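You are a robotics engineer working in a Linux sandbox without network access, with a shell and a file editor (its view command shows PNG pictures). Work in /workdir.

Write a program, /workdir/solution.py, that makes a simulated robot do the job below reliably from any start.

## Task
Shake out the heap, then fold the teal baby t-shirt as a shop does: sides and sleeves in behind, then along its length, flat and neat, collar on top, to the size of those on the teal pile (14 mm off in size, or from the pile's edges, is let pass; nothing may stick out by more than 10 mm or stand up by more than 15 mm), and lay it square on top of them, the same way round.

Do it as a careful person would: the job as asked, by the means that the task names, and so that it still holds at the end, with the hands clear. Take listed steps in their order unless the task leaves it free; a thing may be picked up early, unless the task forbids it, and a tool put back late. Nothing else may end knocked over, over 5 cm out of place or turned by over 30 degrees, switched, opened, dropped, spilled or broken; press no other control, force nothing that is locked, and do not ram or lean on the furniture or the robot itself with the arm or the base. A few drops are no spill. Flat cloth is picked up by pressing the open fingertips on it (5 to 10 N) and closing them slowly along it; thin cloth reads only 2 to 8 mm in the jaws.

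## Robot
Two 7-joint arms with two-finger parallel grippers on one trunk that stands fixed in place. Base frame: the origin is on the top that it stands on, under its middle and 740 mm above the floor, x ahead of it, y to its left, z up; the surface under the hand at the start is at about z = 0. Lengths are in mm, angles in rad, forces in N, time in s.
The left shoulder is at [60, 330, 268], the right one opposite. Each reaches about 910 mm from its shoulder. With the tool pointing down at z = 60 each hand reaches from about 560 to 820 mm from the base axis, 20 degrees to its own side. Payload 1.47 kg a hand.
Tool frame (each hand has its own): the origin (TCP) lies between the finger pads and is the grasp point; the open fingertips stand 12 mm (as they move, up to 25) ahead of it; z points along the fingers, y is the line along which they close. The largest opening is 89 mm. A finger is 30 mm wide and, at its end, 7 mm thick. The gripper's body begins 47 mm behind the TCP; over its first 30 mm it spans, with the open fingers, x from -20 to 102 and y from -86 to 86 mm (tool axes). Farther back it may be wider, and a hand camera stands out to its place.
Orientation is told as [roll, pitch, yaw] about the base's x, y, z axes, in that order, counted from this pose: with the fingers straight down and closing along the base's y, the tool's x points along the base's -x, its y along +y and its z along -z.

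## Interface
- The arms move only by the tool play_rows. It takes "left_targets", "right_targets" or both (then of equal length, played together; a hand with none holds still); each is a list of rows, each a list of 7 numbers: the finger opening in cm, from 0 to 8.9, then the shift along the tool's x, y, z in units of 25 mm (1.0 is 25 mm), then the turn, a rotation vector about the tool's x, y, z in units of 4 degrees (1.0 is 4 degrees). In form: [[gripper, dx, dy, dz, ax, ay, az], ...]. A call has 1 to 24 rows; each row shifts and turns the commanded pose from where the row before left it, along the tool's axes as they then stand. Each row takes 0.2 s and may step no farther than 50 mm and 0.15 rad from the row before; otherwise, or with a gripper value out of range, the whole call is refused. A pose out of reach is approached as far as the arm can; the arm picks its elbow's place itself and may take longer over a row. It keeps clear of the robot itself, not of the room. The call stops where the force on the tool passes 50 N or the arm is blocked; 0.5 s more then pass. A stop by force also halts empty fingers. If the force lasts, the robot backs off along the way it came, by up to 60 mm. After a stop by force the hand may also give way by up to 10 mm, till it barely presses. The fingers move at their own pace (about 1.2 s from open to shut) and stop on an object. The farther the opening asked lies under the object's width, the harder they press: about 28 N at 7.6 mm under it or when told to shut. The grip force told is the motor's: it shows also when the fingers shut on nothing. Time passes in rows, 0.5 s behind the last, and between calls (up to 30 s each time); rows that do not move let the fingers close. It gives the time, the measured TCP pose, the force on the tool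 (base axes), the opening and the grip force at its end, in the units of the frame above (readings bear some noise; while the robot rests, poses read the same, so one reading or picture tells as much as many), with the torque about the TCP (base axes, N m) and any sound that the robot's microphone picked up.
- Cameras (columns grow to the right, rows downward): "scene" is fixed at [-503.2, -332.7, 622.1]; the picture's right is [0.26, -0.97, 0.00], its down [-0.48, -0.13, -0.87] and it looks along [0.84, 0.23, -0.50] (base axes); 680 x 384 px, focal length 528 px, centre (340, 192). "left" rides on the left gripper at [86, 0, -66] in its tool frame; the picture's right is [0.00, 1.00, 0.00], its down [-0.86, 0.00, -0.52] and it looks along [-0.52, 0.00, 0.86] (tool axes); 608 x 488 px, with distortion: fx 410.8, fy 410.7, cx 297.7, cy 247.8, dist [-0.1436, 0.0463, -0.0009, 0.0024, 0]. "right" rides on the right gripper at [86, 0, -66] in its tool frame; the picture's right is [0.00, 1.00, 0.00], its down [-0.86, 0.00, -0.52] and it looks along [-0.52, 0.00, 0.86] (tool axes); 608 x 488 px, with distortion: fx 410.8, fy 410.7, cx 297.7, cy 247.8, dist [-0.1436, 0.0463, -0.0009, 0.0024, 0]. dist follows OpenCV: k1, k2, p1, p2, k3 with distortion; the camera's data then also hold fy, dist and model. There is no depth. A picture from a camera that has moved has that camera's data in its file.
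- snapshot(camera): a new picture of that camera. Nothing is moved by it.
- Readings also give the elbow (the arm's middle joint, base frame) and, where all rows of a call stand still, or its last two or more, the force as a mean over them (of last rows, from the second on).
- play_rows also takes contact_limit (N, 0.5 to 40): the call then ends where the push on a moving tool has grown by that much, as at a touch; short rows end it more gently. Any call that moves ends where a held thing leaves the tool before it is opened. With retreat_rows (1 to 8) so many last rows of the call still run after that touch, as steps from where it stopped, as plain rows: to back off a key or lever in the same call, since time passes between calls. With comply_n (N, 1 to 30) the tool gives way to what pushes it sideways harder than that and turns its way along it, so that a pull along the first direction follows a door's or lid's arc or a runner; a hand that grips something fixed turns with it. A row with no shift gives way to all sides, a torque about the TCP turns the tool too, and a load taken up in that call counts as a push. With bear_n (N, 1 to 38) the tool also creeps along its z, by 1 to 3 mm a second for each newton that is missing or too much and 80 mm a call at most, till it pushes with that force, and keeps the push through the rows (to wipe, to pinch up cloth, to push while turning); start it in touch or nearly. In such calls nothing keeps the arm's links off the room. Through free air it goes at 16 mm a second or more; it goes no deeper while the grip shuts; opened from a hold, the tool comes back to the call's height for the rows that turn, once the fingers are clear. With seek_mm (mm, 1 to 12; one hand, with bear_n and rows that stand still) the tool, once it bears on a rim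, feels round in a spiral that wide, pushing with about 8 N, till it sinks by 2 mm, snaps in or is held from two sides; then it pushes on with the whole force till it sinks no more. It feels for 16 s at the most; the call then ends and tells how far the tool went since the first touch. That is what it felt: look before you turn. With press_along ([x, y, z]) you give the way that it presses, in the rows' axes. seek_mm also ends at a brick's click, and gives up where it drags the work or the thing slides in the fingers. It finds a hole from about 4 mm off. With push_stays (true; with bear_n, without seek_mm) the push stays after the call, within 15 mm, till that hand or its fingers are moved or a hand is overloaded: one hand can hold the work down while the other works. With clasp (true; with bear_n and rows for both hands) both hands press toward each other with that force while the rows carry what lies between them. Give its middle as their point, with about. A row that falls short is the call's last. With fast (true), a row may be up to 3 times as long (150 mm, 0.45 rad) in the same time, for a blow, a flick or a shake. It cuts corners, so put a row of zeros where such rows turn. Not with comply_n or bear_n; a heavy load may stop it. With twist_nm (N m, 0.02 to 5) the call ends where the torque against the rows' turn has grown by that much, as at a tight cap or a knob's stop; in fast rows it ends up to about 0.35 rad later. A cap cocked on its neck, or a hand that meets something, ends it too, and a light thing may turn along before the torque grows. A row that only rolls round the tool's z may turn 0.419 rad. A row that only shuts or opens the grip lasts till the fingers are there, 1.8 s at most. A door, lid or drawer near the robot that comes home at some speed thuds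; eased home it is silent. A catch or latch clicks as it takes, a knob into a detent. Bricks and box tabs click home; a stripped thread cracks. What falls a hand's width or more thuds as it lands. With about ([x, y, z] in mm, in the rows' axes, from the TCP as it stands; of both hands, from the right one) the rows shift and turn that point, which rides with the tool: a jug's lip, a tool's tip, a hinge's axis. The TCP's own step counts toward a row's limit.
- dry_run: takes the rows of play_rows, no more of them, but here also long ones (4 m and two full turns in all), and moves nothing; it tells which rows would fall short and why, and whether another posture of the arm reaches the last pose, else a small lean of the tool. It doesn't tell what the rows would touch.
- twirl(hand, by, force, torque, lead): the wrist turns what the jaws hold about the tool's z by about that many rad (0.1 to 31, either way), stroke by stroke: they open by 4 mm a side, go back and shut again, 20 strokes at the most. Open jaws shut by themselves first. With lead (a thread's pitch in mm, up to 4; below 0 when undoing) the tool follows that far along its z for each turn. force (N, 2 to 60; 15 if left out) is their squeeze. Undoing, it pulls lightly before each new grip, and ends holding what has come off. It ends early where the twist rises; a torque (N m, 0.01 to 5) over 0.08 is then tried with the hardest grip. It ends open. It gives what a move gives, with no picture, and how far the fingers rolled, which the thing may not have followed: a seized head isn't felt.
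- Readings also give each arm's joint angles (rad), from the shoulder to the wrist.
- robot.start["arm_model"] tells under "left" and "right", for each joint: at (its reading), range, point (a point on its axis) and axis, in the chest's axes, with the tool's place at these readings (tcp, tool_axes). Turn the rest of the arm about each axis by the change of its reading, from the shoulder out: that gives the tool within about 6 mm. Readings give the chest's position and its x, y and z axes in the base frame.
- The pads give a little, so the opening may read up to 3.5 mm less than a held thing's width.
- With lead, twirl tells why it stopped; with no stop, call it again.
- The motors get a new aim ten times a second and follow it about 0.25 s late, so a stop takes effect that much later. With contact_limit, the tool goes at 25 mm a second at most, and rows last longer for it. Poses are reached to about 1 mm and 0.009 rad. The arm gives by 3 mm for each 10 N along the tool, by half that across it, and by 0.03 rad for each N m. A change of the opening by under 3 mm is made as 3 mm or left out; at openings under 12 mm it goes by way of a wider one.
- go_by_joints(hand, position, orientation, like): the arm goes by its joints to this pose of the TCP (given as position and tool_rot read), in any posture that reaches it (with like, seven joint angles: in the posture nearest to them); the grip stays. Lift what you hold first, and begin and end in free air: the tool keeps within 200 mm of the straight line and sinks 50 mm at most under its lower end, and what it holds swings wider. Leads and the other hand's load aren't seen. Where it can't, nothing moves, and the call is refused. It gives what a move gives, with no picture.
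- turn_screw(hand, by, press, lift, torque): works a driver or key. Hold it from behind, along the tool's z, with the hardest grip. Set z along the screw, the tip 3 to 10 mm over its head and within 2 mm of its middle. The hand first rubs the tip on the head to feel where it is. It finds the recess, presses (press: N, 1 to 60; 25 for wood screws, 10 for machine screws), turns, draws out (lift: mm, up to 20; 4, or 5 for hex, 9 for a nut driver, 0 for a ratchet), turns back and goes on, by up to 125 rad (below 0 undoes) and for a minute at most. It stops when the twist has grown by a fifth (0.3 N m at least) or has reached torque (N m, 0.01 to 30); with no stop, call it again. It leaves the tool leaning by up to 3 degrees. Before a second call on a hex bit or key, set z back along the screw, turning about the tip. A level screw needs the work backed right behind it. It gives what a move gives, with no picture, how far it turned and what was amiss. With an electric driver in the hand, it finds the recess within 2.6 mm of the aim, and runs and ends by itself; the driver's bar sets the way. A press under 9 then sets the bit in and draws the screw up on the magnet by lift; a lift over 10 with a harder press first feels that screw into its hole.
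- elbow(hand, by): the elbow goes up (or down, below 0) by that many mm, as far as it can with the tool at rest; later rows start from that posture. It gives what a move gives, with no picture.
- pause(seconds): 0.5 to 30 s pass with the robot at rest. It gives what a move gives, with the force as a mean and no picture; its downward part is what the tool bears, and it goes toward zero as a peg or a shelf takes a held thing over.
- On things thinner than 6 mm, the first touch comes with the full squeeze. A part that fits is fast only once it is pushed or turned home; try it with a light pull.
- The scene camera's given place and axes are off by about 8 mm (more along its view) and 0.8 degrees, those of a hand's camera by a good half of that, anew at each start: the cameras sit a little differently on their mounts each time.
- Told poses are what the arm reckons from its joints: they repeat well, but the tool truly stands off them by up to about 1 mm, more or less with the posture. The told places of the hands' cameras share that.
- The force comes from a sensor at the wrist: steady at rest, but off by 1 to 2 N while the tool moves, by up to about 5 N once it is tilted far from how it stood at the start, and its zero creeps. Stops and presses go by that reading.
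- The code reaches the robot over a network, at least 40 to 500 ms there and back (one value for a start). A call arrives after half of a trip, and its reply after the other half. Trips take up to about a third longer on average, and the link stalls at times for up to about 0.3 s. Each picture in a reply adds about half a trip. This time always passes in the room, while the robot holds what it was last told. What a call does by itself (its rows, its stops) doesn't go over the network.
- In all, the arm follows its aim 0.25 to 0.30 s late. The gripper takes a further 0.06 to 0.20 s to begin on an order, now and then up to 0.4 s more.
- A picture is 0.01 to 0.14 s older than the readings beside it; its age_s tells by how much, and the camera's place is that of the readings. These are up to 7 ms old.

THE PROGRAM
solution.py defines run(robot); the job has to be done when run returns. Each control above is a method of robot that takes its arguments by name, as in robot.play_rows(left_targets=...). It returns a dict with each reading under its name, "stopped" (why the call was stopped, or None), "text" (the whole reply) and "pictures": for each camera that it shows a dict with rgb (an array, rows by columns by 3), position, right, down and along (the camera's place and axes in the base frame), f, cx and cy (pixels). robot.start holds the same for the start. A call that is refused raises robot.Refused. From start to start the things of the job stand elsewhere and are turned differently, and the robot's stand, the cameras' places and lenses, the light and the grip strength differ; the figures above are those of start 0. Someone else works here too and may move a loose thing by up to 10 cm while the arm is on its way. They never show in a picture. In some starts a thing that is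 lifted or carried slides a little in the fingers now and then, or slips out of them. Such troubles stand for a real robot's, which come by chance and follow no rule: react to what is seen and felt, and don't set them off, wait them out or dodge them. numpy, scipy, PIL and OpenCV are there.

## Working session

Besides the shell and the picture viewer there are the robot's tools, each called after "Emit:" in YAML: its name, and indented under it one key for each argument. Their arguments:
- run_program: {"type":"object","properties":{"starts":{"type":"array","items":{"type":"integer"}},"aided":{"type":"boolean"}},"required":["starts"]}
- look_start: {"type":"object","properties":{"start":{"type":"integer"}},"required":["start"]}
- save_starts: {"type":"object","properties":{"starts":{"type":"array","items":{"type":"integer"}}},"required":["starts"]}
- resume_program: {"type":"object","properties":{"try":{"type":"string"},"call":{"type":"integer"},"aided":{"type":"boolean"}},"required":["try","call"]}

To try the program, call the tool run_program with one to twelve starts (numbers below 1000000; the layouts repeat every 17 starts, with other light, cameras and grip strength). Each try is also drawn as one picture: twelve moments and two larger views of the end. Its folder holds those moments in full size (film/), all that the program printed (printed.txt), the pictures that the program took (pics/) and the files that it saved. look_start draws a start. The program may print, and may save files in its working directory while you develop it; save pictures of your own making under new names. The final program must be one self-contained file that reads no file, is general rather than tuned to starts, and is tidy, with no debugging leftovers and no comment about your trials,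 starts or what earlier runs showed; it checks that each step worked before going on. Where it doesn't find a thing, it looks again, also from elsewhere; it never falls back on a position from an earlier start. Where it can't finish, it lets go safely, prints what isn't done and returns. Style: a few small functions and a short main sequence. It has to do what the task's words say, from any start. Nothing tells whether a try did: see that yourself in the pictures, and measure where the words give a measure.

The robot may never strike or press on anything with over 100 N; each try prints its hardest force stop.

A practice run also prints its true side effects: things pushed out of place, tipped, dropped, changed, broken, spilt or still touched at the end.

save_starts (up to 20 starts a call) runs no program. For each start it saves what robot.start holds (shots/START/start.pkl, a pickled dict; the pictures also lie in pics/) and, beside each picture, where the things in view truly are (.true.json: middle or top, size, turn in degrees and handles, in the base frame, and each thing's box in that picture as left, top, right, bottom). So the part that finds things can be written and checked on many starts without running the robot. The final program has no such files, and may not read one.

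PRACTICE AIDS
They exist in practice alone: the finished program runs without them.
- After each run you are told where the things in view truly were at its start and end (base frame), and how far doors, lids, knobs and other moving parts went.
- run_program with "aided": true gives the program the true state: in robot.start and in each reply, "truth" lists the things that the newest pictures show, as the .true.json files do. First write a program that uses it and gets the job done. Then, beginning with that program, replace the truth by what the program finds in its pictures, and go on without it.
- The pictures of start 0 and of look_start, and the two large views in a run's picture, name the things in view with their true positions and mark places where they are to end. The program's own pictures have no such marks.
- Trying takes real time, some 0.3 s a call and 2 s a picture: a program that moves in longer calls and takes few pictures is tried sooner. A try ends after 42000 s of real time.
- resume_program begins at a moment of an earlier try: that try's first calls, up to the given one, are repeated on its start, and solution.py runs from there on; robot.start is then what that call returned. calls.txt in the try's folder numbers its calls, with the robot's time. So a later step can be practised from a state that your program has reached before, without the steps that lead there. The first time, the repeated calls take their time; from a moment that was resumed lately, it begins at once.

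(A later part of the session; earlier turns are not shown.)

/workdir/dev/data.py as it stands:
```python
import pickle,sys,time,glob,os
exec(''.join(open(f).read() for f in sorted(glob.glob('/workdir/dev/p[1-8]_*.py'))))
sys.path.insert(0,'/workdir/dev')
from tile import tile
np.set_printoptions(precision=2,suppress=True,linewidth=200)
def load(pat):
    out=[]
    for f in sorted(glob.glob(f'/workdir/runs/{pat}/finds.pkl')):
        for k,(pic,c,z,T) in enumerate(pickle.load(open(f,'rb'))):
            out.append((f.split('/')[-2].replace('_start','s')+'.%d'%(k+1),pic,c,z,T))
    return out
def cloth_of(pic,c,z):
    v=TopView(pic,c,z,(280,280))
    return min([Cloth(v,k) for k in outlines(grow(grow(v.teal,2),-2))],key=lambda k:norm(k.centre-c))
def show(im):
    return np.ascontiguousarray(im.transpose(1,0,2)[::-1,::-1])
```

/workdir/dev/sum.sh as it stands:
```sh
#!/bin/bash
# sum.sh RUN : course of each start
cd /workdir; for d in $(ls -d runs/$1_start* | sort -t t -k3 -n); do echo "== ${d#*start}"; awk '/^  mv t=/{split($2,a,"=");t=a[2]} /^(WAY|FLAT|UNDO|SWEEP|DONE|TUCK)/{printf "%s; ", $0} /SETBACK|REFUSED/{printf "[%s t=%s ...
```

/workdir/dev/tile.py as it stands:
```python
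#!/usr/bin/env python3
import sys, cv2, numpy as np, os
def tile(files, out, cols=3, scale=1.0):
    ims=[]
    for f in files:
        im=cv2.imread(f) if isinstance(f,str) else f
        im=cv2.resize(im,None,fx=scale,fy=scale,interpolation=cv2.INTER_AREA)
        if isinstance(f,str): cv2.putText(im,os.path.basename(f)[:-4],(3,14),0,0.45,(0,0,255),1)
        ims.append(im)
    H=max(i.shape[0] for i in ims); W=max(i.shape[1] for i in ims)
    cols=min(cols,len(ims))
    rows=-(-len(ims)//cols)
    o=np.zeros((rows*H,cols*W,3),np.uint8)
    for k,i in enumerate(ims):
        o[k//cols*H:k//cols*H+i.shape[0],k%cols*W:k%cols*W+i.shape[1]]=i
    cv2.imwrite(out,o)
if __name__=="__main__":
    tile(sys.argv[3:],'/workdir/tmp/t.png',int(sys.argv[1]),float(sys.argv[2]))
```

Emit:
run_program:
  starts: [341,343,344,345,347,349,350,351,353,354,355,356]
  aided: true

```text
start 341: the program ran to its end; ended at 1104 s after 487 calls; force stops 0; side effects: none; picture: runs/042_start341/film.png
truly, at the start (base frame, mm): teal baby t-shirt middle [133.0, -106.0, 32.0], its own corners (two of the hem, then the upper outer ends) [[86.0, -141.0, 2.0], [119.0, -129.0, 2.0], [216.0, -157.0, 5.0], [98.0, -33.0, 6.0]], the middle of its top edge [217.0, -61.0, 8.0], 23% lying open; purple washcloth middle [469.0, -359.0, 28.0], its own corners [[479.0, -351.0, 11.0], [563.0, -323.0, 19.0], [568.0, -302.0, 27.0], [359.0, -298.0, 27.0]], 25% lying open; filler leaflet middle [537.0, -670.0, 133.0], turned -90.0 degrees; small wicker basket middle [463.0, -350.0, 35.0], turned -90.0 degrees; folded baby t-shirt middle [184.0, -528.0, 30.0], turned -63.0 degrees; folded baby t-shirt middle [189.0, -517.0, 10.0], turned -66.0 degrees; box leaflet middle [537.0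, 180.0, 133.0], turned -90.0 degrees
truly, at the end (base frame, mm): teal baby t-shirt middle [270.0, -9.0, 6.0], its own corners (two of the hem, then the upper outer ends) [[102.0, 128.0, 9.0], [99.0, -117.0, 11.0], [325.0, -171.0, 2.0], [325.0, 153.0, 1.0]], the middle of its top edge [424.0, -16.0, 3.0], 91% lying open; folded baby t-shirt middle [184.0, -528.0, 30.0], turned -63.0 degrees; folded baby t-shirt middle [189.0, -517.0, 10.0], turned -66.0 degrees; purple washcloth middle [469.0, -359.0, 28.0], its own corners [[479.0, -351.0, 11.0], [563.0, -323.0, 19.0], [568.0, -302.0, 27.0], [359.0, -298.0, 27.0]], 25% lying open; small wicker basket middle [463.0, -350.0, 35.0], turned -90.0 degrees; filler leaflet middle [537.0, -670.0, 133.0], turned -90.0 degrees
This attempt is given up: the shirt does not lie flat on the pile.
real 4091

start 343: the program ran to its end; ended at 1011 s after 462 calls; force stops 0; side effects: none; picture: runs/042_start343/film.png
truly, at the start (base frame, mm): teal baby t-shirt middle [133.0, -106.0, 32.0], its own corners (two of the hem, then the upper outer ends) [[86.0, -142.0, 2.0], [119.0, -129.0, 2.0], [216.0, -157.0, 5.0], [98.0, -33.0, 6.0]], the middle of its top edge [217.0, -61.0, 8.0], 23% lying open; purple washcloth middle [469.0, -359.0, 28.0], its own corners [[479.0, -351.0, 11.0], [563.0, -323.0, 19.0], [568.0, -302.0, 27.0], [359.0, -298.0, 27.0]], 25% lying open; small wicker basket middle [463.0, -350.0, 35.0], turned -90.0 degrees; folded baby t-shirt middle [178.0, -530.0, 30.0], turned -107.0 degrees; folded baby t-shirt middle [186.0, -537.0, 10.0], turned -109.0 degrees; box leaflet middle [537.0, 180.0, 133.0], turned -90.0 degrees; filler leaflet middle [537.0, -670.0, 133.0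], turned -90.0 degrees
truly, at the end (base frame, mm): teal baby t-shirt middle [270.0, 6.0, 5.0], its own corners (two of the hem, then the upper outer ends) [[112.0, -123.0, 9.0], [100.0, 121.0, 15.0], [311.0, 143.0, 1.0], [349.0, -142.0, 1.0]], the middle of its top edge [423.0, 11.0, 2.0], 89% lying open; folded baby t-shirt middle [168.0, -552.0, 30.0], turned -110.0 degrees; folded baby t-shirt middle [186.0, -537.0, 10.0], turned -109.0 degrees; purple washcloth middle [469.0, -359.0, 28.0], its own corners [[479.0, -351.0, 11.0], [563.0, -323.0, 19.0], [568.0, -302.0, 27.0], [359.0, -298.0, 27.0]], 25% lying open; small wicker basket middle [463.0, -350.0, 35.0], turned -90.0 degrees
This attempt is given up: the shirt does not lie square on the pile.
real 3441

start 344: the program ran to its end; ended at 582 s after 273 calls; force stops 0; side effects: none; picture: runs/042_start344/film.png
truly, at the start (base frame, mm): teal baby t-shirt middle [133.0, -106.0, 32.0], its own corners (two of the hem, then the upper outer ends) [[86.0, -142.0, 2.0], [119.0, -129.0, 2.0], [216.0, -157.0, 5.0], [98.0, -33.0, 6.0]], the middle of its top edge [217.0, -61.0, 8.0], 23% lying open; purple washcloth middle [469.0, -359.0, 28.0], its own corners [[479.0, -351.0, 11.0], [563.0, -323.0, 19.0], [568.0, -302.0, 27.0], [359.0, -298.0, 27.0]], 25% lying open; small wicker basket middle [463.0, -350.0, 35.0], turned -90.0 degrees; folded baby t-shirt middle [218.0, -594.0, 30.0], turned -111.0 degrees; filler leaflet middle [537.0, -670.0, 133.0], turned -90.0 degrees; box leaflet middle [537.0, 180.0, 133.0], turned -90.0 degrees; folded baby t-shirt middle [226.0, -598.0, 10.0], turned -113.0 degrees
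truly, at the end (base frame, mm): teal baby t-shirt middle [211.0, -593.0, 51.0], its own corners (two of the hem, then the upper outer ends) [[304.0, -583.0, 53.0], [275.0, -662.0, 50.0], [201.0, -627.0, 52.0], [230.0, -564.0, 49.0]], the middle of its top edge [280.0, -627.0, 47.0], 29% lying open; folded baby t-shirt middle [218.0, -594.0, 30.0], turned -111.0 degrees; folded baby t-shirt middle [226.0, -598.0, 10.0], turned -113.0 degrees; purple washcloth middle [469.0, -359.0, 28.0], its own corners [[479.0, -351.0, 11.0], [563.0, -323.0, 19.0], [568.0, -302.0, 27.0], [359.0, -298.0, 27.0]], 25% lying open; small wicker basket middle [463.0, -350.0, 35.0], turned -90.0 degrees
The shirt lies folded on the pile.
real 2145

start 345: the program ran to its end; ended at 499 s after 211 calls; force stops 0; side effects: none; picture: runs/042_start345/film.png
truly, at the start (base frame, mm): teal baby t-shirt middle [133.0, -106.0, 32.0], its own corners (two of the hem, then the upper outer ends) [[86.0, -142.0, 2.0], [119.0, -129.0, 2.0], [216.0, -157.0, 5.0], [98.0, -33.0, 6.0]], the middle of its top edge [217.0, -61.0, 8.0], 23% lying open; box leaflet middle [537.0, 180.0, 133.0], turned -90.0 degrees; filler leaflet middle [537.0, -670.0, 133.0], turned -90.0 degrees; purple washcloth middle [469.0, -359.0, 28.0], its own corners [[479.0, -351.0, 11.0], [563.0, -323.0, 19.0], [568.0, -302.0, 27.0], [359.0, -298.0, 27.0]], 25% lying open; small wicker basket middle [463.0, -350.0, 35.0], turned -90.0 degrees; folded baby t-shirt middle [179.0, -545.0, 30.0], turned -118.0 degrees; folded baby t-shirt middle [187.0, -547.0, 10.0], turned -120.0 degrees
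truly, at the end (base frame, mm): teal baby t-shirt middle [172.0, -540.0, 51.0], its own corners (two of the hem, then the upper outer ends) [[267.0, -547.0, 50.0], [230.0, -609.0, 53.0], [132.0, -588.0, 47.0], [171.0, -551.0, 45.0]], the middle of its top edge [233.0, -583.0, 48.0], 29% lying open; folded baby t-shirt middle [179.0, -545.0, 30.0], turned -118.0 degrees; folded baby t-shirt middle [187.0, -547.0, 10.0], turned -120.0 degrees; purple washcloth middle [469.0, -359.0, 28.0], its own corners [[479.0, -351.0, 11.0], [563.0, -323.0, 19.0], [568.0, -302.0, 27.0], [359.0, -298.0, 27.0]], 25% lying open; small wicker basket middle [463.0, -350.0, 35.0], turned -90.0 degrees; filler leaflet middle [537.0, -670.0, 133.0], turned -90.0 degrees
The shirt lies folded on the pile.
real 1987

start 347: the program ran to its end; ended at 543 s after 279 calls; force stops 0; side effects: none; picture: runs/042_start347/film.png
truly, at the start (base frame, mm): teal baby t-shirt middle [133.0, -106.0, 32.0], its own corners (two of the hem, then the upper outer ends) [[86.0, -141.0, 2.0], [119.0, -129.0, 2.0], [216.0, -157.0, 5.0], [98.0, -33.0, 6.0]], the middle of its top edge [217.0, -61.0, 8.0], 23% lying open; box leaflet middle [537.0, 180.0, 133.0], turned -90.0 degrees; filler leaflet middle [537.0, -670.0, 133.0], turned -90.0 degrees; purple washcloth middle [469.0, -359.0, 28.0], its own corners [[479.0, -351.0, 11.0], [563.0, -323.0, 19.0], [568.0, -302.0, 27.0], [359.0, -298.0, 27.0]], 25% lying open; small wicker basket middle [463.0, -350.0, 35.0], turned -90.0 degrees; folded baby t-shirt middle [167.0, -495.0, 30.0], turned -109.0 degrees; folded baby t-shirt middle [175.0, -500.0, 10.0], turned -112.0 degrees
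truly, at the end (base frame, mm): teal baby t-shirt middle [163.0, -496.0, 50.0], its own corners (two of the hem, then the upper outer ends) [[261.0, -500.0, 54.0], [233.0, -561.0, 55.0], [188.0, -471.0, 51.0], [164.0, -530.0, 53.0]], the middle of its top edge [230.0, -524.0, 47.0], 30% lying open; folded baby t-shirt middle [167.0, -495.0, 30.0], turned -109.0 degrees; folded baby t-shirt middle [175.0, -500.0, 10.0], turned -112.0 degrees; purple washcloth middle [469.0, -359.0, 28.0], its own corners [[479.0, -351.0, 11.0], [563.0, -323.0, 19.0], [568.0, -302.0, 27.0], [359.0, -298.0, 27.0]], 25% lying open; small wicker basket middle [463.0, -350.0, 35.0], turned -90.0 degrees; filler leaflet middle [537.0, -670.0, 133.0], turned -90.0 degrees
The shirt lies folded on the pile.
real 2040

start 349: the program ran to its end; ended at 626 s after 300 calls; force stops 0; side effects: none; picture: runs/042_start349/film.png
truly, at the start (base frame, mm): teal baby t-shirt middle [133.0, -106.0, 32.0], its own corners (two of the hem, then the upper outer ends) [[86.0, -142.0, 2.0], [119.0, -129.0, 2.0], [216.0, -157.0, 5.0], [98.0, -33.0, 6.0]], the middle of its top edge [217.0, -61.0, 8.0], 23% lying open; purple washcloth middle [469.0, -359.0, 28.0], its own corners [[479.0, -351.0, 11.0], [563.0, -323.0, 19.0], [568.0, -302.0, 27.0], [359.0, -298.0, 27.0]], 25% lying open; small wicker basket middle [463.0, -350.0, 35.0], turned -90.0 degrees; filler leaflet middle [537.0, -670.0, 133.0], turned -90.0 degrees; box leaflet middle [537.0, 180.0, 133.0], turned -90.0 degrees; folded baby t-shirt middle [222.0, -595.0, 30.0], turned -64.0 degrees; folded baby t-shirt middle [227.0, -583.0, 10.0], turned -67.0 degrees
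truly, at the end (base frame, mm): teal baby t-shirt middle [214.0, -592.0, 51.0], its own corners (two of the hem, then the upper outer ends) [[280.0, -526.0, 50.0], [305.0, -592.0, 53.0], [218.0, -630.0, 49.0], [197.0, -565.0, 55.0]], the middle of its top edge [288.0, -576.0, 52.0], 29% lying open; folded baby t-shirt middle [222.0, -596.0, 30.0], turned -64.0 degrees; folded baby t-shirt middle [227.0, -583.0, 10.0], turned -67.0 degrees; purple washcloth middle [469.0, -359.0, 28.0], its own corners [[479.0, -351.0, 11.0], [563.0, -323.0, 19.0], [568.0, -302.0, 27.0], [359.0, -298.0, 27.0]], 25% lying open; small wicker basket middle [463.0, -350.0, 35.0], turned -90.0 degrees
The shirt lies folded on the pile.
real 2243

start 350: the program ran to its end; ended at 1105 s after 444 calls; force stops 0; side effects: none; picture: runs/042_start350/film.png
truly, at the start (base frame, mm): teal baby t-shirt middle [133.0, -106.0, 32.0], its own corners (two of the hem, then the upper outer ends) [[86.0, -142.0, 2.0], [119.0, -129.0, 2.0], [216.0, -157.0, 5.0], [98.0, -33.0, 6.0]], the middle of its top edge [217.0, -61.0, 8.0], 23% lying open; purple washcloth middle [469.0, -359.0, 28.0], its own corners [[479.0, -351.0, 11.0], [563.0, -323.0, 19.0], [568.0, -302.0, 27.0], [359.0, -298.0, 27.0]], 25% lying open; filler leaflet middle [537.0, -670.0, 133.0], turned -90.0 degrees; small wicker basket middle [463.0, -350.0, 35.0], turned -90.0 degrees; box leaflet middle [537.0, 180.0, 133.0], turned -90.0 degrees; folded baby t-shirt middle [182.0, -533.0, 30.0], turned -94.0 degrees; folded baby t-shirt middle [191.0, -534.0, 10.0], turned -97.0 degrees
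truly, at the end (base frame, mm): teal baby t-shirt middle [291.0, -42.0, 12.0], its own corners (two of the hem, then the upper outer ends) [[274.0, -207.0, 2.0], [154.0, -20.0, 4.0], [338.0, 172.0, 8.0], [285.0, -151.0, 21.0]], the middle of its top edge [230.0, -9.0, 7.0], 46% lying open; folded baby t-shirt middle [182.0, -533.0, 30.0], turned -94.0 degrees; folded baby t-shirt middle [191.0, -534.0, 10.0], turned -97.0 degrees; purple washcloth middle [469.0, -359.0, 28.0], its own corners [[479.0, -351.0, 11.0], [563.0, -323.0, 19.0], [568.0, -302.0, 27.0], [359.0, -298.0, 27.0]], 25% lying open; small wicker basket middle [463.0, -350.0, 35.0], turned -90.0 degrees
This attempt is given up: the print is not to be seen.
This attempt is given up: the print is not to be seen.
real 3914

start 351: the program ran to its end; ended at 656 s after 326 calls; force stops 0; side effects: none; picture: runs/042_start351/film.png
truly, at the start (base frame, mm): teal baby t-shirt middle [133.0, -106.0, 32.0], its own corners (two of the hem, then the upper outer ends) [[86.0, -142.0, 2.0], [119.0, -129.0, 2.0], [216.0, -157.0, 5.0], [98.0, -33.0, 6.0]], the middle of its top edge [217.0, -61.0, 8.0], 23% lying open; filler leaflet middle [537.0, -670.0, 133.0], turned -90.0 degrees; purple washcloth middle [469.0, -359.0, 28.0], its own corners [[479.0, -351.0, 11.0], [563.0, -323.0, 19.0], [568.0, -302.0, 27.0], [359.0, -298.0, 27.0]], 25% lying open; box leaflet middle [537.0, 180.0, 133.0], turned -90.0 degrees; small wicker basket middle [463.0, -350.0, 35.0], turned -90.0 degrees; folded baby t-shirt middle [227.0, -591.0, 30.0], turned -102.0 degrees; folded baby t-shirt middle [235.0, -597.0, 10.0], turned -105.0 degrees
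truly, at the end (base frame, mm): teal baby t-shirt middle [226.0, -589.0, 52.0], its own corners (two of the hem, then the upper outer ends) [[313.0, -566.0, 57.0], [293.0, -640.0, 52.0], [211.0, -633.0, 50.0], [232.0, -574.0, 46.0]], the middle of its top edge [297.0, -614.0, 55.0], 28% lying open; folded baby t-shirt middle [227.0, -591.0, 30.0], turned -102.0 degrees; folded baby t-shirt middle [235.0, -597.0, 10.0], turned -105.0 degrees; purple washcloth middle [469.0, -359.0, 28.0], its own corners [[479.0, -351.0, 11.0], [563.0, -323.0, 19.0], [568.0, -302.0, 27.0], [359.0, -298.0, 27.0]], 25% lying open; small wicker basket middle [463.0, -350.0, 35.0], turned -90.0 degrees; filler leaflet middle [537.0, -670.0, 133.0], turned -90.0 degrees
The shirt lies folded on the pile.
real 2222

start 353: the program ran to its end; ended at 1122 s after 494 calls; force stops 0; side effects: none; picture: runs/042_start353/film.png
truly, at the start (base frame, mm): teal baby t-shirt middle [133.0, -106.0, 32.0], its own corners (two of the hem, then the upper outer ends) [[86.0, -142.0, 2.0], [119.0, -129.0, 2.0], [216.0, -157.0, 5.0], [98.0, -33.0, 6.0]], the middle of its top edge [217.0, -61.0, 8.0], 23% lying open; box leaflet middle [537.0, 180.0, 133.0], turned -90.0 degrees; purple washcloth middle [469.0, -359.0, 28.0], its own corners [[479.0, -351.0, 11.0], [563.0, -323.0, 19.0], [568.0, -302.0, 27.0], [359.0, -298.0, 27.0]], 25% lying open; small wicker basket middle [463.0, -350.0, 35.0], turned -90.0 degrees; filler leaflet middle [537.0, -670.0, 133.0], turned -90.0 degrees; folded baby t-shirt middle [126.0, -529.0, 30.0], turned -120.0 degrees; folded baby t-shirt middle [134.0, -530.0, 10.0], turned -122.0 degrees
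truly, at the end (base frame, mm): teal baby t-shirt middle [239.0, -16.0, 7.0], its own corners (two of the hem, then the upper outer ends) [[77.0, 116.0, 9.0], [98.0, -129.0, 4.0], [324.0, -144.0, 30.0], [320.0, 166.0, 9.0]], the middle of its top edge [263.0, -43.0, 16.0], 66% lying open; folded baby t-shirt middle [126.0, -529.0, 30.0], turned -120.0 degrees; folded baby t-shirt middle [134.0, -530.0, 10.0], turned -122.0 degrees; purple washcloth middle [469.0, -359.0, 28.0], its own corners [[479.0, -351.0, 11.0], [563.0, -323.0, 19.0], [568.0, -302.0, 27.0], [359.0, -298.0, 27.0]], 25% lying open; small wicker basket middle [463.0, -350.0, 35.0], turned -90.0 degrees; filler leaflet middle [537.0, -670.0, 133.0], turned -90.0 degrees
This attempt is given up: the collar does not lie flat and level with the hem.
This attempt is given up: the collar does not lie flat and level with the hem.
real 4041

start 354: the program ran to its end; ended at 553 s after 276 calls; force stops 0; side effects: none; picture: runs/042_start354/film.png
truly, at the start (base frame, mm): teal baby t-shirt middle [133.0, -106.0, 32.0], its own corners (two of the hem, then the upper outer ends) [[86.0, -142.0, 2.0], [119.0, -129.0, 2.0], [216.0, -157.0, 5.0], [98.0, -33.0, 6.0]], the middle of its top edge [217.0, -61.0, 8.0], 23% lying open; purple washcloth middle [469.0, -359.0, 28.0], its own corners [[479.0, -351.0, 11.0], [563.0, -323.0, 19.0], [568.0, -302.0, 27.0], [359.0, -298.0, 27.0]], 25% lying open; small wicker basket middle [463.0, -350.0, 35.0], turned -90.0 degrees; filler leaflet middle [537.0, -670.0, 133.0], turned -90.0 degrees; box leaflet middle [537.0, 180.0, 133.0], turned -90.0 degrees
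truly, at the end (base frame, mm): teal baby t-shirt middle [210.0, -563.0, 50.0], its own corners (two of the hem, then the upper outer ends) [[301.0, -536.0, 51.0], [294.0, -604.0, 50.0], [230.0, -534.0, 49.0], [224.0, -589.0, 53.0]], the middle of its top edge [283.0, -574.0, 58.0], 29% lying open; folded baby t-shirt middle [212.0, -564.0, 30.0], turned -92.0 degrees; folded baby t-shirt middle [220.0, -564.0, 10.0], turned -94.0 degrees; purple washcloth middle [469.0, -359.0, 28.0], its own corners [[479.0, -351.0, 11.0], [563.0, -323.0, 19.0], [568.0, -302.0, 27.0], [359.0, -298.0, 27.0]], 25% lying open; small wicker basket middle [463.0, -350.0, 35.0], turned -90.0 degrees
The shirt lies folded on the pile.
real 2042

start 355: the program ran to its end; ended at 470 s after 238 calls; force stops 0; side effects: none; picture: runs/042_start355/film.png
truly, at the start (base frame, mm): teal baby t-shirt middle [133.0, -106.0, 32.0], its own corners (two of the hem, then the upper outer ends) [[86.0, -142.0, 2.0], [119.0, -129.0, 2.0], [216.0, -157.0, 5.0], [98.0, -33.0, 6.0]], the middle of its top edge [217.0, -61.0, 8.0], 23% lying open; box leaflet middle [537.0, 180.0, 133.0], turned -90.0 degrees; filler leaflet middle [537.0, -670.0, 133.0], turned -90.0 degrees; folded baby t-shirt middle [201.0, -534.0, 30.0], turned -89.0 degrees; folded baby t-shirt middle [209.0, -531.0, 10.0], turned -92.0 degrees; purple washcloth middle [469.0, -359.0, 28.0], its own corners [[479.0, -351.0, 11.0], [563.0, -323.0, 19.0], [568.0, -302.0, 27.0], [359.0, -298.0, 27.0]], 25% lying open; small wicker basket middle [463.0, -350.0, 35.0], turned -90.0 degrees
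truly, at the end (base frame, mm): teal baby t-shirt middle [195.0, -533.0, 51.0], its own corners (two of the hem, then the upper outer ends) [[283.0, -507.0, 65.0], [284.0, -576.0, 56.0], [207.0, -503.0, 49.0], [202.0, -566.0, 54.0]], the middle of its top edge [266.0, -537.0, 47.0], 29% lying open; folded baby t-shirt middle [201.0, -534.0, 30.0], turned -89.0 degrees; folded baby t-shirt middle [209.0, -531.0, 10.0], turned -92.0 degrees; purple washcloth middle [469.0, -359.0, 28.0], its own corners [[479.0, -351.0, 11.0], [563.0, -323.0, 19.0], [568.0, -302.0, 27.0], [359.0, -298.0, 27.0]], 25% lying open; small wicker basket middle [463.0, -350.0, 35.0], turned -90.0 degrees; filler leaflet middle [537.0, -670.0, 133.0], turned -90.0 degrees
The shirt lies folded on the pile.
real 1742

start 356: the program ran to its end; ended at 601 s after 291 calls; force stops 0; side effects: none; picture: runs/042_start356/film.png
truly, at the start (base frame, mm): teal baby t-shirt middle [133.0, -106.0, 32.0], its own corners (two of the hem, then the upper outer ends) [[86.0, -141.0, 2.0], [119.0, -129.0, 2.0], [216.0, -157.0, 5.0], [98.0, -33.0, 6.0]], the middle of its top edge [217.0, -61.0, 8.0], 23% lying open; box leaflet middle [537.0, 180.0, 133.0], turned -90.0 degrees; filler leaflet middle [537.0, -670.0, 133.0], turned -90.0 degrees; folded baby t-shirt middle [233.0, -581.0, 30.0], turned -53.0 degrees; purple washcloth middle [469.0, -359.0, 28.0], its own corners [[479.0, -351.0, 11.0], [563.0, -323.0, 19.0], [568.0, -302.0, 27.0], [359.0, -298.0, 27.0]], 25% lying open; folded baby t-shirt middle [235.0, -574.0, 10.0], turned -56.0 degrees; small wicker basket middle [463.0, -350.0, 35.0], turned -90.0 degrees
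truly, at the end (base frame, mm): teal baby t-shirt middle [230.0, -588.0, 51.0], its own corners (two of the hem, then the upper outer ends) [[282.0, -504.0, 56.0], [320.0, -559.0, 54.0], [230.0, -556.0, 49.0], [251.0, -598.0, 49.0]], the middle of its top edge [282.0, -549.0, 57.0], 30% lying open; folded baby t-shirt middle [233.0, -581.0, 30.0], turned -53.0 degrees; folded baby t-shirt middle [235.0, -574.0, 10.0], turned -56.0 degrees; purple washcloth middle [469.0, -359.0, 28.0], its own corners [[479.0, -351.0, 11.0], [563.0, -323.0, 19.0], [568.0, -302.0, 27.0], [359.0, -298.0, 27.0]], 25% lying open; small wicker basket middle [463.0, -350.0, 35.0], turned -90.0 degrees; filler leaflet middle [537.0, -670.0, 133.0], turned -90.0 degrees
The shirt lies folded on the pile.
real 2112
```

```bash
cd /workdir
dev/sum.sh 042 | cut -c1-420
```

```text
== 341
WAY one tip; WAY two tips; WAY collar; WAY hem; FLAT; 
   strip [347. 140.] hem at [46.  2.] [ staged [ -2. -14.] bee 153.0 collar 0.79 SWEEP; staged [ -2. -13.] bee 150.0 collar 0.8 35.0 33.0 33.0 33.0 33.0 33.0 33.0 
   ON PILE [ 1. -7.] -4 0.91 beyond [ 2. -3. -2. -1.] [ROUND SETBACK Setback('the shirt does not lie flat on the pile')  t=581.1]
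UNDO; WAY one tip; WAY two tips; WAY across; WAY across; WAY across; WAY one tip; WAY two tips; WAY across; WAY across; WAY across; WAY collar; WAY hem; 
== 343
WAY one tip; WAY two tips; WAY collar; WAY hem; FLAT; 
   strip [347. 146.] hem at [48.  3.] [ staged [ -7. -13.] bee 137.0 collar 0.59 SWEEP; staged [ -9. -11.] bee 133.0 collar 0.74 30.0 28.0 
   ON PILE [ 0. -4.] 0 0.84 beyond [-1.  1. -4. 17.] TUCK [ 29. -82.] [ 0. -0.]; 28.0 28.0 26.0 
   ON PILE [0. 0.] 1 0.83 beyond [ 0.  2. -4. 17.] TUCK [ 30. -82.] [ 0. -0.]; 26.0 
   ON PILE [0. 0.] 1 0.83 beyond [-0.  2. -5. 17.] TUCK [ 29. -82.] [ 0. -0.]; 26.0 
   ON PILE [0. 0.] 1 0.84 beyond [-0.  2. -5. 17.] [ROUND SETBACK Setback('the shirt does not lie square on the pile')  t=565.3]
UNDO; WAY one tip; WAY two tips; WAY across; WAY collar; WAY hem; WAY one tip; WAY two tips; WAY across; WAY collar; WAY hem; FLAT; 
== 344
WAY one tip; WAY two tips; WAY collar; WAY hem; FLAT; 
   strip [348. 154.] hem at [45.  4.] [ staged [-5. -7.] bee 138.0 collar 0.76 31.0 31.0 31.0 28.0 27.0 27.0 
   ON PILE [-2. -9.] -3 0.77 beyond [-4.  6. -0. 11.] TUCK [ 48. -82.] [ 0. -0.]; 28.0 26.0 
   ON PILE [-4. -9.] -4 0.76 beyond [-2.  7. -0.  4.] DONE; 
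== 345
WAY one tip; WAY two tips; WAY collar; WAY hem; FLAT; 
   strip [346. 147.] hem at [49.  3.] [ staged [ -8. -14.] bee 142.0 collar 0.78 36.0 31.0 27.0 
   ON PILE [-1. -2.] 1 0.76 beyond [-3.  5. -2.  1.] DONE; 
== 347
WAY one tip; WAY two tips; WAY collar; FLAT; 
   strip [346. 151.] hem at [49. -0.] [ staged [-6. -6.] bee 150.0 collar 0.73 42.0 33.0 31.0 31.0 30.0 30.0 31.0 
   ON PILE [ 5. -6.] -4 0.64 beyond [ 8.  1. -7.  1.] TUCK [90. 47.] [ 0. -0.]; 31.0 27.0 27.0 
   ON PILE [ 6. -4.] 0 0.65 beyond [ 5.  0. -8.  2.] DONE; 
== 349
WAY one tip; WAY two tips; WAY collar; WAY hem; WAY hem; FLAT; 
   strip [344. 146.] hem at [48. -5.] [ staged [ -7. -16.] bee 146.0 collar 0.67 SWEEP; staged [ -7. -15.] bee 145.0 collar 0.76 37.0 32.0 31.0 31.0 31.0 29.0 29.0 
   ON PILE [ 3. -3.] -5 0.8 beyond [ 1.  4. -4.  2.] DONE; 
== 350
WAY one tip; WAY two tips; WAY collar; WAY hem; FLAT; 
   strip [346. 143.] hem at [50. -2.] [ [ROUND SETBACK Setback('the print is not to be seen')  t=349.0]
UNDO; WAY one tip; WAY two tips; WAY across; WAY collar; WAY hem; FLAT; 
   strip [345. 145.] hem at [53.  4.] [ [ROUND SETBACK Setback('the print is not to be seen')  t=763.9]
UNDO; WAY one tip; WAY two tips; WAY across; WAY collar; WAY one tip; WAY two tips; 
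== 351
WAY one tip; WAY two tips; WAY collar; WAY hem; FLAT; 
   strip [345. 143.] hem at [47. -1.] [ staged [ -8. -11.] bee 140.0 collar 0.81 41.0 38.0 32.0 32.0 30.0 29.0 
   ON PILE [ 4. -6.] -3 0.78 beyond [ 8. 10. -7.  4.] TUCK [39. 81.] [ 0. -0.]; 39.0 34.0 35.0 32.0 
   ON PILE [ 5. -5.] -4 0.78 beyond [ 8.  5. -7.  4.] TUCK [88. 52.] [ 0. -0.]; 36.0 31.0 
   ON PILE [ 6. -5.] -4 0.78 beyond [ 2.  5. -7.  3.] DONE; 
== 353
WAY one tip; WAY two tips; WAY collar; WAY hem; FLAT; 
   strip [344. 140.] hem at [48. -5.] [ staged [-17. -17.] bee 130.0 collar 0.56 SWEEP; staged [ -8. -16.] bee 133.0 collar 0.62 SWEEP; staged [ -8. -16.] bee 135.0 collar 0.64 SWEEP; staged [ -8. -16.] bee 134.0 collar 0.64 [ROUND SETBACK Setback('the collar does not lie flat and level with the hem')  t=358.5]
UNDO; WAY one tip; WAY two tips; WAY across; WAY collar; WAY one tip; WAY two tips; WAY collar; WAY hem; FLAT; 
   strip [347. 148.] hem at [49.  4.] [ staged [ -5. -13.] bee 151.0 collar 0.67 SWEEP; staged [ -9. -13.] bee 143.0 collar 0.66 SWEEP; staged [ -8. -13.] bee 145.0 collar 0.65 SWEEP; staged [ -8. -13.] bee 145.0 collar 0.65 [ROUND SETBACK Setback('the collar does not lie flat and level with the hem')  t=914.4]
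UNDO; WAY one tip; WAY two tips; WAY across; 
== 354
WAY one tip; WAY two tips; WAY collar; FLAT; 
   strip [344. 152.] hem at [43. -1.] [ staged [-7. -6.] bee 144.0 collar 0.61 SWEEP; staged [-8. -3.] bee 139.0 collar 0.73 44.0 33.0 33.0 32.0 32.0 
   ON PILE [ 3. -4.] -2 0.86 beyond [ 3.  3. -7.  8.] TUCK [ 43. -81.] [ 0. -0.]; 34.0 30.0 
   ON PILE [ 4. -3.] -1 0.86 beyond [ 4.  2. -8.  4.] DONE; 
== 355
WAY one tip; WAY two tips; WAY collar; FLAT; 
   strip [344. 149.] hem at [46. -5.] [ staged [-4. -8.] bee 151.0 collar 0.74 35.0 35.0 35.0 27.0 
   ON PILE [ 6. -3.] -4 0.73 beyond [10.  3. -6.  5.] TUCK [89. 61.] [ 0. -0.]; 27.0 
   ON PILE [ 6. -3.] -4 0.73 beyond [ 7.  3. -6.  5.] TUCK [89. 32.] [ 0. -0.]; 30.0 
   ON PILE [ 6. -3.] -4 0.72 beyond [ 2.  3. -6.  5.] DONE; 
== 356
WAY one tip; WAY two tips; WAY collar; FLAT; 
   strip [348. 148.] hem at [48. -1.] [ staged [-1. -9.] bee 150.0 collar 0.63 SWEEP; staged [-5. -8.] bee 144.0 collar 0.77 31.0 30.0 28.0 29.0 
   ON PILE [-3. -6.] -3 0.87 beyond [ 1.  2. -2.  9.] TUCK [ 42. -82.] [ 0. -0.]; 34.0 26.0 
   ON PILE [-1. -8.] -3 0.89 beyond [ 1. -0. -3.  8.] TUCK [ 14. -82.] [ 0. -0.]; 31.0 26.0 
   ON PILE [ -2. -10.] -3 0.88 beyond [ 2. -1. -3. 10.] TUCK [ 43. -82.] [ 0. -0.]; 28.0 
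   ON PILE [-1. -9.] -2 0.88 beyond [ 2. -2. -3.  6.] DONE; 
```

```bash
cd /workdir; python3 dev/pair.py 042; cp tmp/t.png tmp/a.png; grep -A1 -E '^T drag[12]' runs/042_start343/log.txt | cut -c1-150; grep -B14 "ROUND SETBACK" runs/042_start350/log.txt | cut -c1-200 | head -40; ls runs/042_start350 runs/042_start353 | tr '\n' ' '
```

```text
T drag1 [[280, -460, 27], [260, -492, 85], [194, -460, 124], [201, -446, 47]] [268, -471, 68] 0.15 top 143.0
T   piles [([178, -530, 30], -17), ([186, -537, 10], -19)]
--
T drag2 [[267, -514, 51], [242, -579, 51], [156, -586, 51], [187, -517, 51]] [247, -556, 49] 0.27 top 74.0
T   piles [([168, -551, 30], -20), ([186, -537, 10], -19)]
  mv t=322.6 real=1223 l cmd[163, 53, 20, 272, 0, 0, 0] got[163, 52, 45] yaw-89 w4.4 F[0, -1, 1] r cmd[173, -75, 20, 92, 0, 0, 0] got[173, -75, 45] yaw92 w4.0 F[0, 1, 1] 
  mv t=325.0 real=1263 l cmd[137, 52, 130, 272, 0, 0, 24] got[137, 52, 156] yaw-89 w24.4 F[0, 0, 0] r cmd[147, -76, 130, 92, 0, 0, 24] got[147, -76, 155] yaw92 w23.9 F[0, 0, 0] 
  mv t=327.1 real=1273 l cmd[137, 52, 415, 272, 0, 0, 24] got[137, 52, 440] yaw-89 w24.4 F[0, 0, 0] r cmd[147, -76, 245, 92, 0, 0, 24] got[147, -76, 270] yaw92 w23.9 F[0, 0, 0] 
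  mv swing left [260, 460, 415, 180, 0, 0, 89] dt4.7 J[-0.6, -0.7, -0.0, 2.0, 0.0, 1.8, -0.6] 
  mv swing right [136, -533, 245, 180, -20, 0, 89] dt5.7 J[-1.5, -1.0, -0.1, 2.7, 0.3, 1.5, -1.6] 
  mv t=338.7 real=1283 l cmd[260, 460, 328, 180, 0, 0, 89] got[260, 460, 340] yaw180 w78.8 F[0, 0, 0] r cmd[136, -533, 227, 180, -20, 0, 89] got[132, -533, 239] yaw180 w75.2 F[0, 0, 0] 
   truth [[121, -29, 16], [122, 2, 16], [195, -51, 16], [204, -5, 10]] [160, -5, 30] 0.25 top 52.0 corners [[108, 55, 2], [117, -79, 2], [276, -75, 16], [261, 67, 8]]
find 11 [ 181. -533.] 26421 whole up hem None misfit 54.0
  mv t=342.2 real=1286 l cmd[260, 460, 328, 180, 0, 0, 89] got[260, 460, 340] yaw180 w88.8 F[0, 0, 0] r cmd[136, -533, 245, 180, -20, 0, 89] got[132, -533, 257] yaw180 w88.8 F[1, 0, 0] 
  mv swing right [260, -460, 328, 180, 0, 0, 89] dt2.4 J[-0.6, -0.8, -0.0, 2.4, -0.0, 1.6, -0.6] 
  mv swing left [152, 17, 245, 150, -17, 10, 89] dt3.3 J[1.5, -0.7, -0.0, 2.6, -0.4, 1.0, 1.1] 
  mv t=349.0 real=1292 l cmd[152, 17, 227, 150, -17, 10, 89] got[149, 18, 239] yaw150 w88.8 F[0, 0, 0] r cmd[260, -460, 328, 180, 0, 0, 89] got[260, -460, 341] yaw180 w88.8 F[0, 0, 0] 
   truth [[121, -29, 16], [122, 2, 16], [195, -51, 16], [204, -5, 10]] [160, -5, 30] 0.25 top 52.0 corners [[108, 55, 2], [117, -79, 2], [276, -75, 16], [261, 67, 8]]
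find 12 [194. -12.] 23325 whole up hem None misfit 58.9
ROUND SETBACK Setback('the print is not to be seen') 
--
  mv t=736.8 real=2715 l cmd[170, 70, 20, 268, 0, 0, 0] got[170, 69, 45] yaw-92 w4.0 F[1, 0, 1] r cmd[166, -58, 20, 88, 0, 0, 0] got[166, -58, 45] yaw88 w4.4 F[0, 0, 0] 
  mv t=739.3 real=2736 l cmd[144, 71, 130, 268, 0, 0, 24] got[143, 70, 156] yaw-92 w23.9 F[0, 0, 0] r cmd[140, -57, 130, 88, 0, 0, 24] got[140, -57, 156] yaw88 w23.5 F[0, 0, 0] 
  mv t=742.0 real=2738 l cmd[144, 71, 415, 268, 0, 0, 24] got[144, 70, 440] yaw-92 w23.9 F[0, 0, 0] r cmd[140, -57, 245, 88, 0, 0, 24] got[140, -57, 270] yaw88 w23.5 F[0, 0, 0] 
  mv swing left [260, 460, 415, 180, 0, 0, 89] dt4.6 J[-0.6, -0.7, -0.0, 2.0, -0.0, 1.8, -0.6] 
  mv swing right [136, -533, 245, 180, -20, 0, 89] dt5.9 J[-1.5, -1.0, -0.1, 2.7, 0.3, 1.5, -1.6] 
  mv t=753.7 real=2746 l cmd[260, 460, 328, 180, 0, 0, 89] got[260, 459, 340] yaw-180 w75.2 F[0, 0, 0] r cmd[136, -533, 227, 180, -20, 0, 89] got[132, -533, 238] yaw-180 w79.2 F[0, 0, 0] 
   truth [[124, -9, 11], [121, 31, 16], [222, 77, 11], [194, 19, 23]] [169, 15, 33] 0.26 top 41.0 corners [[109, -55, 4], [275, -71, 12], [278, 69, 15], [117, 80, 8]]
find 24 [ 180. -534.] 26481 whole up hem None misfit 54.0
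  mv t=757.1 real=2749 l cmd[260, 460, 328, 180, 0, 0, 89] got[260, 459, 340] yaw-180 w88.8 F[0, 0, 0] r cmd[136, -533, 245, 180, -20, 0, 89] got[132, -532, 256] yaw-180 w88.8 F[0, 0, 0] 
  mv swing right [260, -460, 328, 180, 0, 0, 89] dt2.3 J[-0.6, -0.8, -0.0, 2.4, -0.0, 1.6, -0.6] 
  mv swing left [155, 31, 245, 150, -17, 10, 89] dt3.5 J[1.5, -0.8, -0.1, 2.7, -0.4, 1.1, 1.1] 
  mv t=763.9 real=2754 l cmd[155, 31, 227, 150, -17, 10, 89] got[151, 34, 239] yaw150 w88.8 F[0, 0, 0] r cmd[260, -460, 328, 180, 0, 0, 89] got[260, -460, 340] yaw-180 w88.8 F[0, 0, 0] 
   truth [[124, -9, 11], [121, 31, 16], [222, 77, 11], [194, 19, 23]] [169, 15, 33] 0.26 top 41.0 corners [[109, -55, 4], [275, -71, 12], [278, 69, 15], [117, 80, 8]]
find 25 [195.   2.] 22827 whole up hem None misfit 61.8
ROUND SETBACK Setback('the print is not to be seen') 
runs/042_start350: calls.txt cell.pkl film film.png finds.pkl log.txt o01_t52.png o02_t64.png o03_t72.png o04_t109.png o05_t146.png o06_t180.png o07_t217.png o08_t246.png o09_t277.png o10_t304.png o11_t339.png o12_t349.png o13_t400.png o14_t444.png o15_t453.png o16_t497.png o17_t534.png o18_t571.png o19_t606.png o20_t644.png o21_t674.png o22_t703.png o23_t717.png o24_t754.png o25_t764.png o26_t817.png o27_t863.png o28_t872.png o29_t916.png o30_t952.png o31_t986.png o32_t1023.png o33_t1067.png o34_t1103.png pics printed.txt solution.py  runs/042_start353: calls.txt cell.pkl film film.png finds.pkl log.txt o01_t50.png o02_t61.png o03_t68.png o04_t103.png o05_t139.png o06_t170.png o07_t208.png o08_t233.png o09_t259.png o10_t293.png o11_t302.png o12_t328.png o13_t356.png o14_t358.png o15_t358.png o16_t409.png o17_t449.png o18_t458.png o19_t497.png o20_t531.png o21_t564.png o22_t595.png o23_t638.png o24_t672.png o25_t704.png o26_t741.png o27_t767.png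 o28_t798.png o29_t812.png o30_t849.png o31_t858.png o32_t884.png o33_t912.png o34_t914.png o35_t914.png o36_t963.png o37_t1004.png o38_t1012.png o39_t1051.png o40_t1086.png o41_t1120.png pics printed.txt solution.py 
```

View /workdir/tmp/a.png

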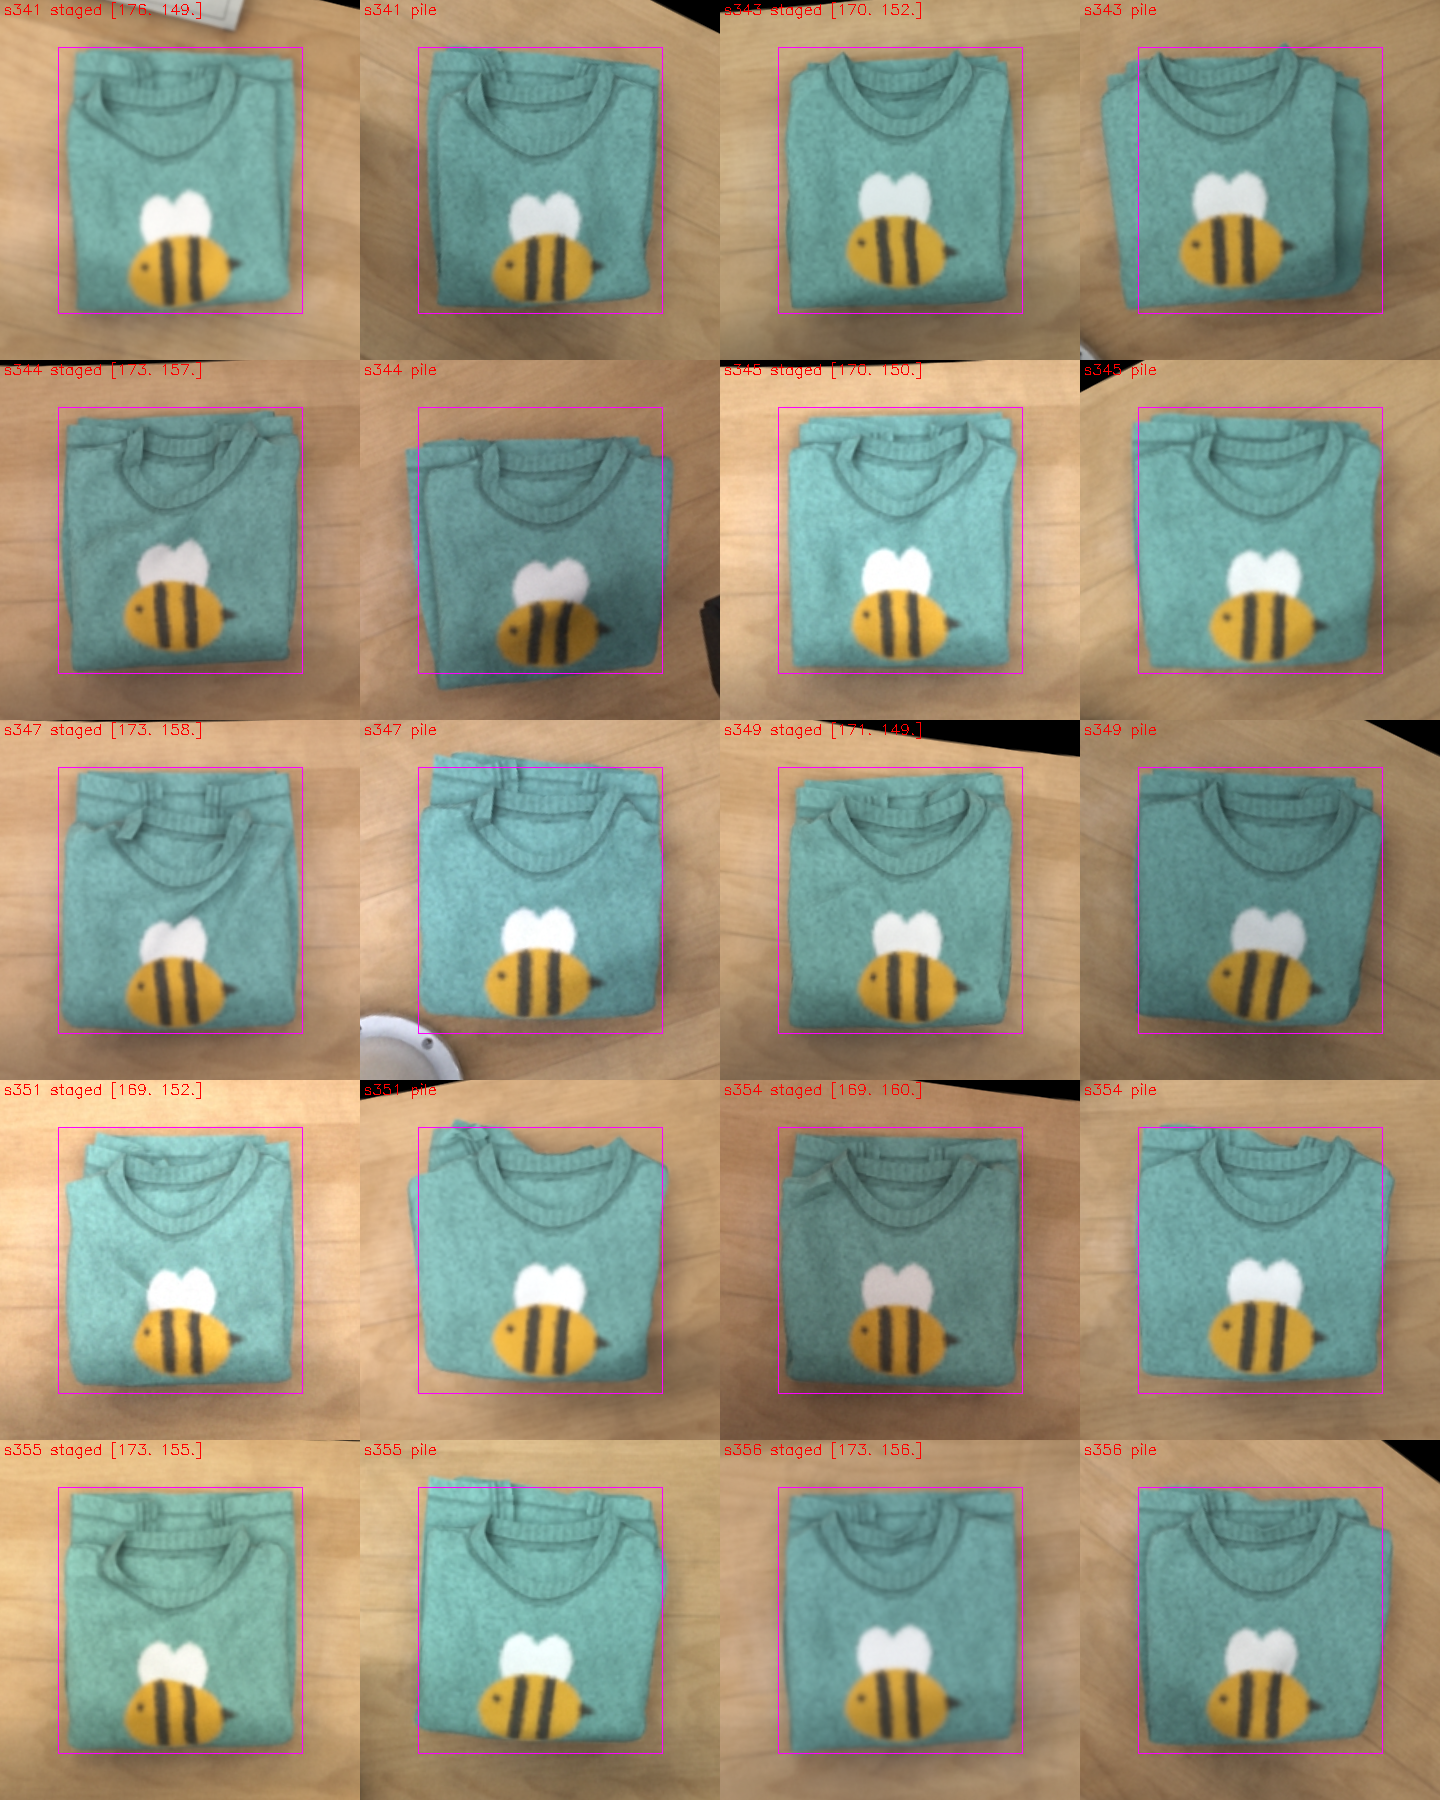

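```bash
cd /workdir; r=runs/042_start; python3 dev/tile.py 4 0.75 ${r}350/o10_* ${r}350/o12_* ${r}350/o23_* ${r}350/o25_* ${r}353/o11_* ${r}353/o12_* ${r}353/o13_* ${r}353/o15_* ${r}353/o31_* ${r}353/o32_* ${r}353/o33_* ${r}353/o35_*; grep -E "RELIEF|assign" ${r}341/log.txt | grep -A1 RELIEF | cut -c1-120; grep -A12 -m1 SWEEP ${r}353/log.txt | cut -c1-160;  grep -A3  SWEEP ${r}353/log.txt | grep assign
```

```text
RELIEF [14. 27. 33. 38.] [-14. -25.] true 35.0
  assign least 38 {'right': [182.0, -557.0, 83.0, 27.0]}
RELIEF [12. 24. 30. 33.] [-20. -25.] true 33.0
  assign least 38 {'right': [177.0, -560.0, 83.0, 27.0]}
RELIEF [14. 26. 32. 34.] [-27. -26.] true 33.0
  assign least 38 {'right': [171.0, -564.0, 83.0, 27.0]}
RELIEF [14. 26. 32. 33.] [-11. -23.] true 33.0
  assign least 38 {'right': [184.0, -554.0, 83.0, 27.0]}
RELIEF [14. 26. 30. 33.] [-18. -22.] true 33.0
  assign least 38 {'right': [178.0, -556.0, 83.0, 27.0]}
RELIEF [12. 26. 30. 33.] [-14. -22.] true 33.0
  assign least 38 {'right': [181.0, -555.0, 83.0, 27.0]}
RELIEF [14. 26. 32. 34.] [-20. -23.] true 33.0
  assign least -4 {'right': [182.0, -531.0, 42.0, 270.0]}
SWEEP
  assign least 38 {'right': [232.0, -6.0, 30.0, 362.0]}
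  mv t=331.4 real=1432 l cmd[187, -20, 415, 180, -20, 0, 89] got[182, -20, 426] yaw180 w88.7 F[0, 0, 0] r cmd[260, -460, 328, 180, 0, 0, 89] got[260, -460, 340]
  mv swing left [260, 460, 415, 180, 0, 0, 89] dt3.1 J[-0.6, -0.7, -0.0, 2.1, 0.0, 1.8, -0.6] 
  mv swing right [232, -6, 245, 362, 0, 0, 70] dt2.8 J[1.1, -0.4, -0.0, 2.3, -0.0, 1.2, -2.1] 
  mv t=338.4 real=1438 l cmd[260, 460, 328, 180, 0, 0, 89] got[260, 459, 340] yaw180 w88.7 F[0, 0, 0] r cmd[232, -6, 90, 362, 0, 0, 70] got[232, -6, 110] yaw2 w
  mv t=343.6 real=1476 r cmd[362, -1, 90, 362, 0, 0, 70] got[363, -2, 109] yaw2 w70.0 F[0, 0, 0] 
  mv t=345.1 real=1477 l cmd[260, 460, 415, 180, 0, 0, 89] got[260, 460, 427] yaw180 w88.7 F[0, 0, 0] r cmd[362, -1, 245, 362, 0, 0, 70] got[362, -2, 264] yaw2 
  mv swing right [260, -460, 328, 180, 0, 0, 89] dt2.9 J[-0.6, -0.8, 0.0, 2.4, 0.0, 1.6, -0.6] 
  mv swing left [191, -17, 415, 180, -20, 0, 89] dt3.3 J[1.4, -0.4, 0.0, 1.9, -0.3, 1.6, 1.4] 
  mv t=352.6 real=1483 l cmd[191, -17, 227, 180, -20, 0, 89] got[186, -17, 239] yaw180 w88.7 F[0, 0, 0] r cmd[260, -460, 328, 180, 0, 0, 89] got[260, -460, 340]
   truth [[381, 8, 15], [387, -52, 9], [307, -83, 22], [314, 33, 9]] [388, -16, 36] 0.26 top 48.0 corners [[242, -71, 17], [395, -92, 7], [405, 58, 4], [253, 66
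  mv t=355.6 real=1486 l cmd[255, -12, 287, 180, -20, 0, 89] got[252, -11, 298] yaw180 w88.7 F[0, 0, 0] r cmd[260, -460, 328, 180, 0, 0, 89] got[260, -460, 340]
  assign least 38 {'right': [232.0, -6.0, 30.0, 362.0]}
  assign least -20 {'right': [320.0, -1.0, 30.0, 356.0]}
  assign least -18 {'right': [319.0, -1.0, 30.0, 356.0]}
  assign least 29 {'right': [219.0, -22.0, 30.0, 364.0]}
  assign least -18 {'right': [319.0, -19.0, 30.0, 377.0]}
  assign least -18 {'right': [318.0, -19.0, 30.0, 377.0]}
```

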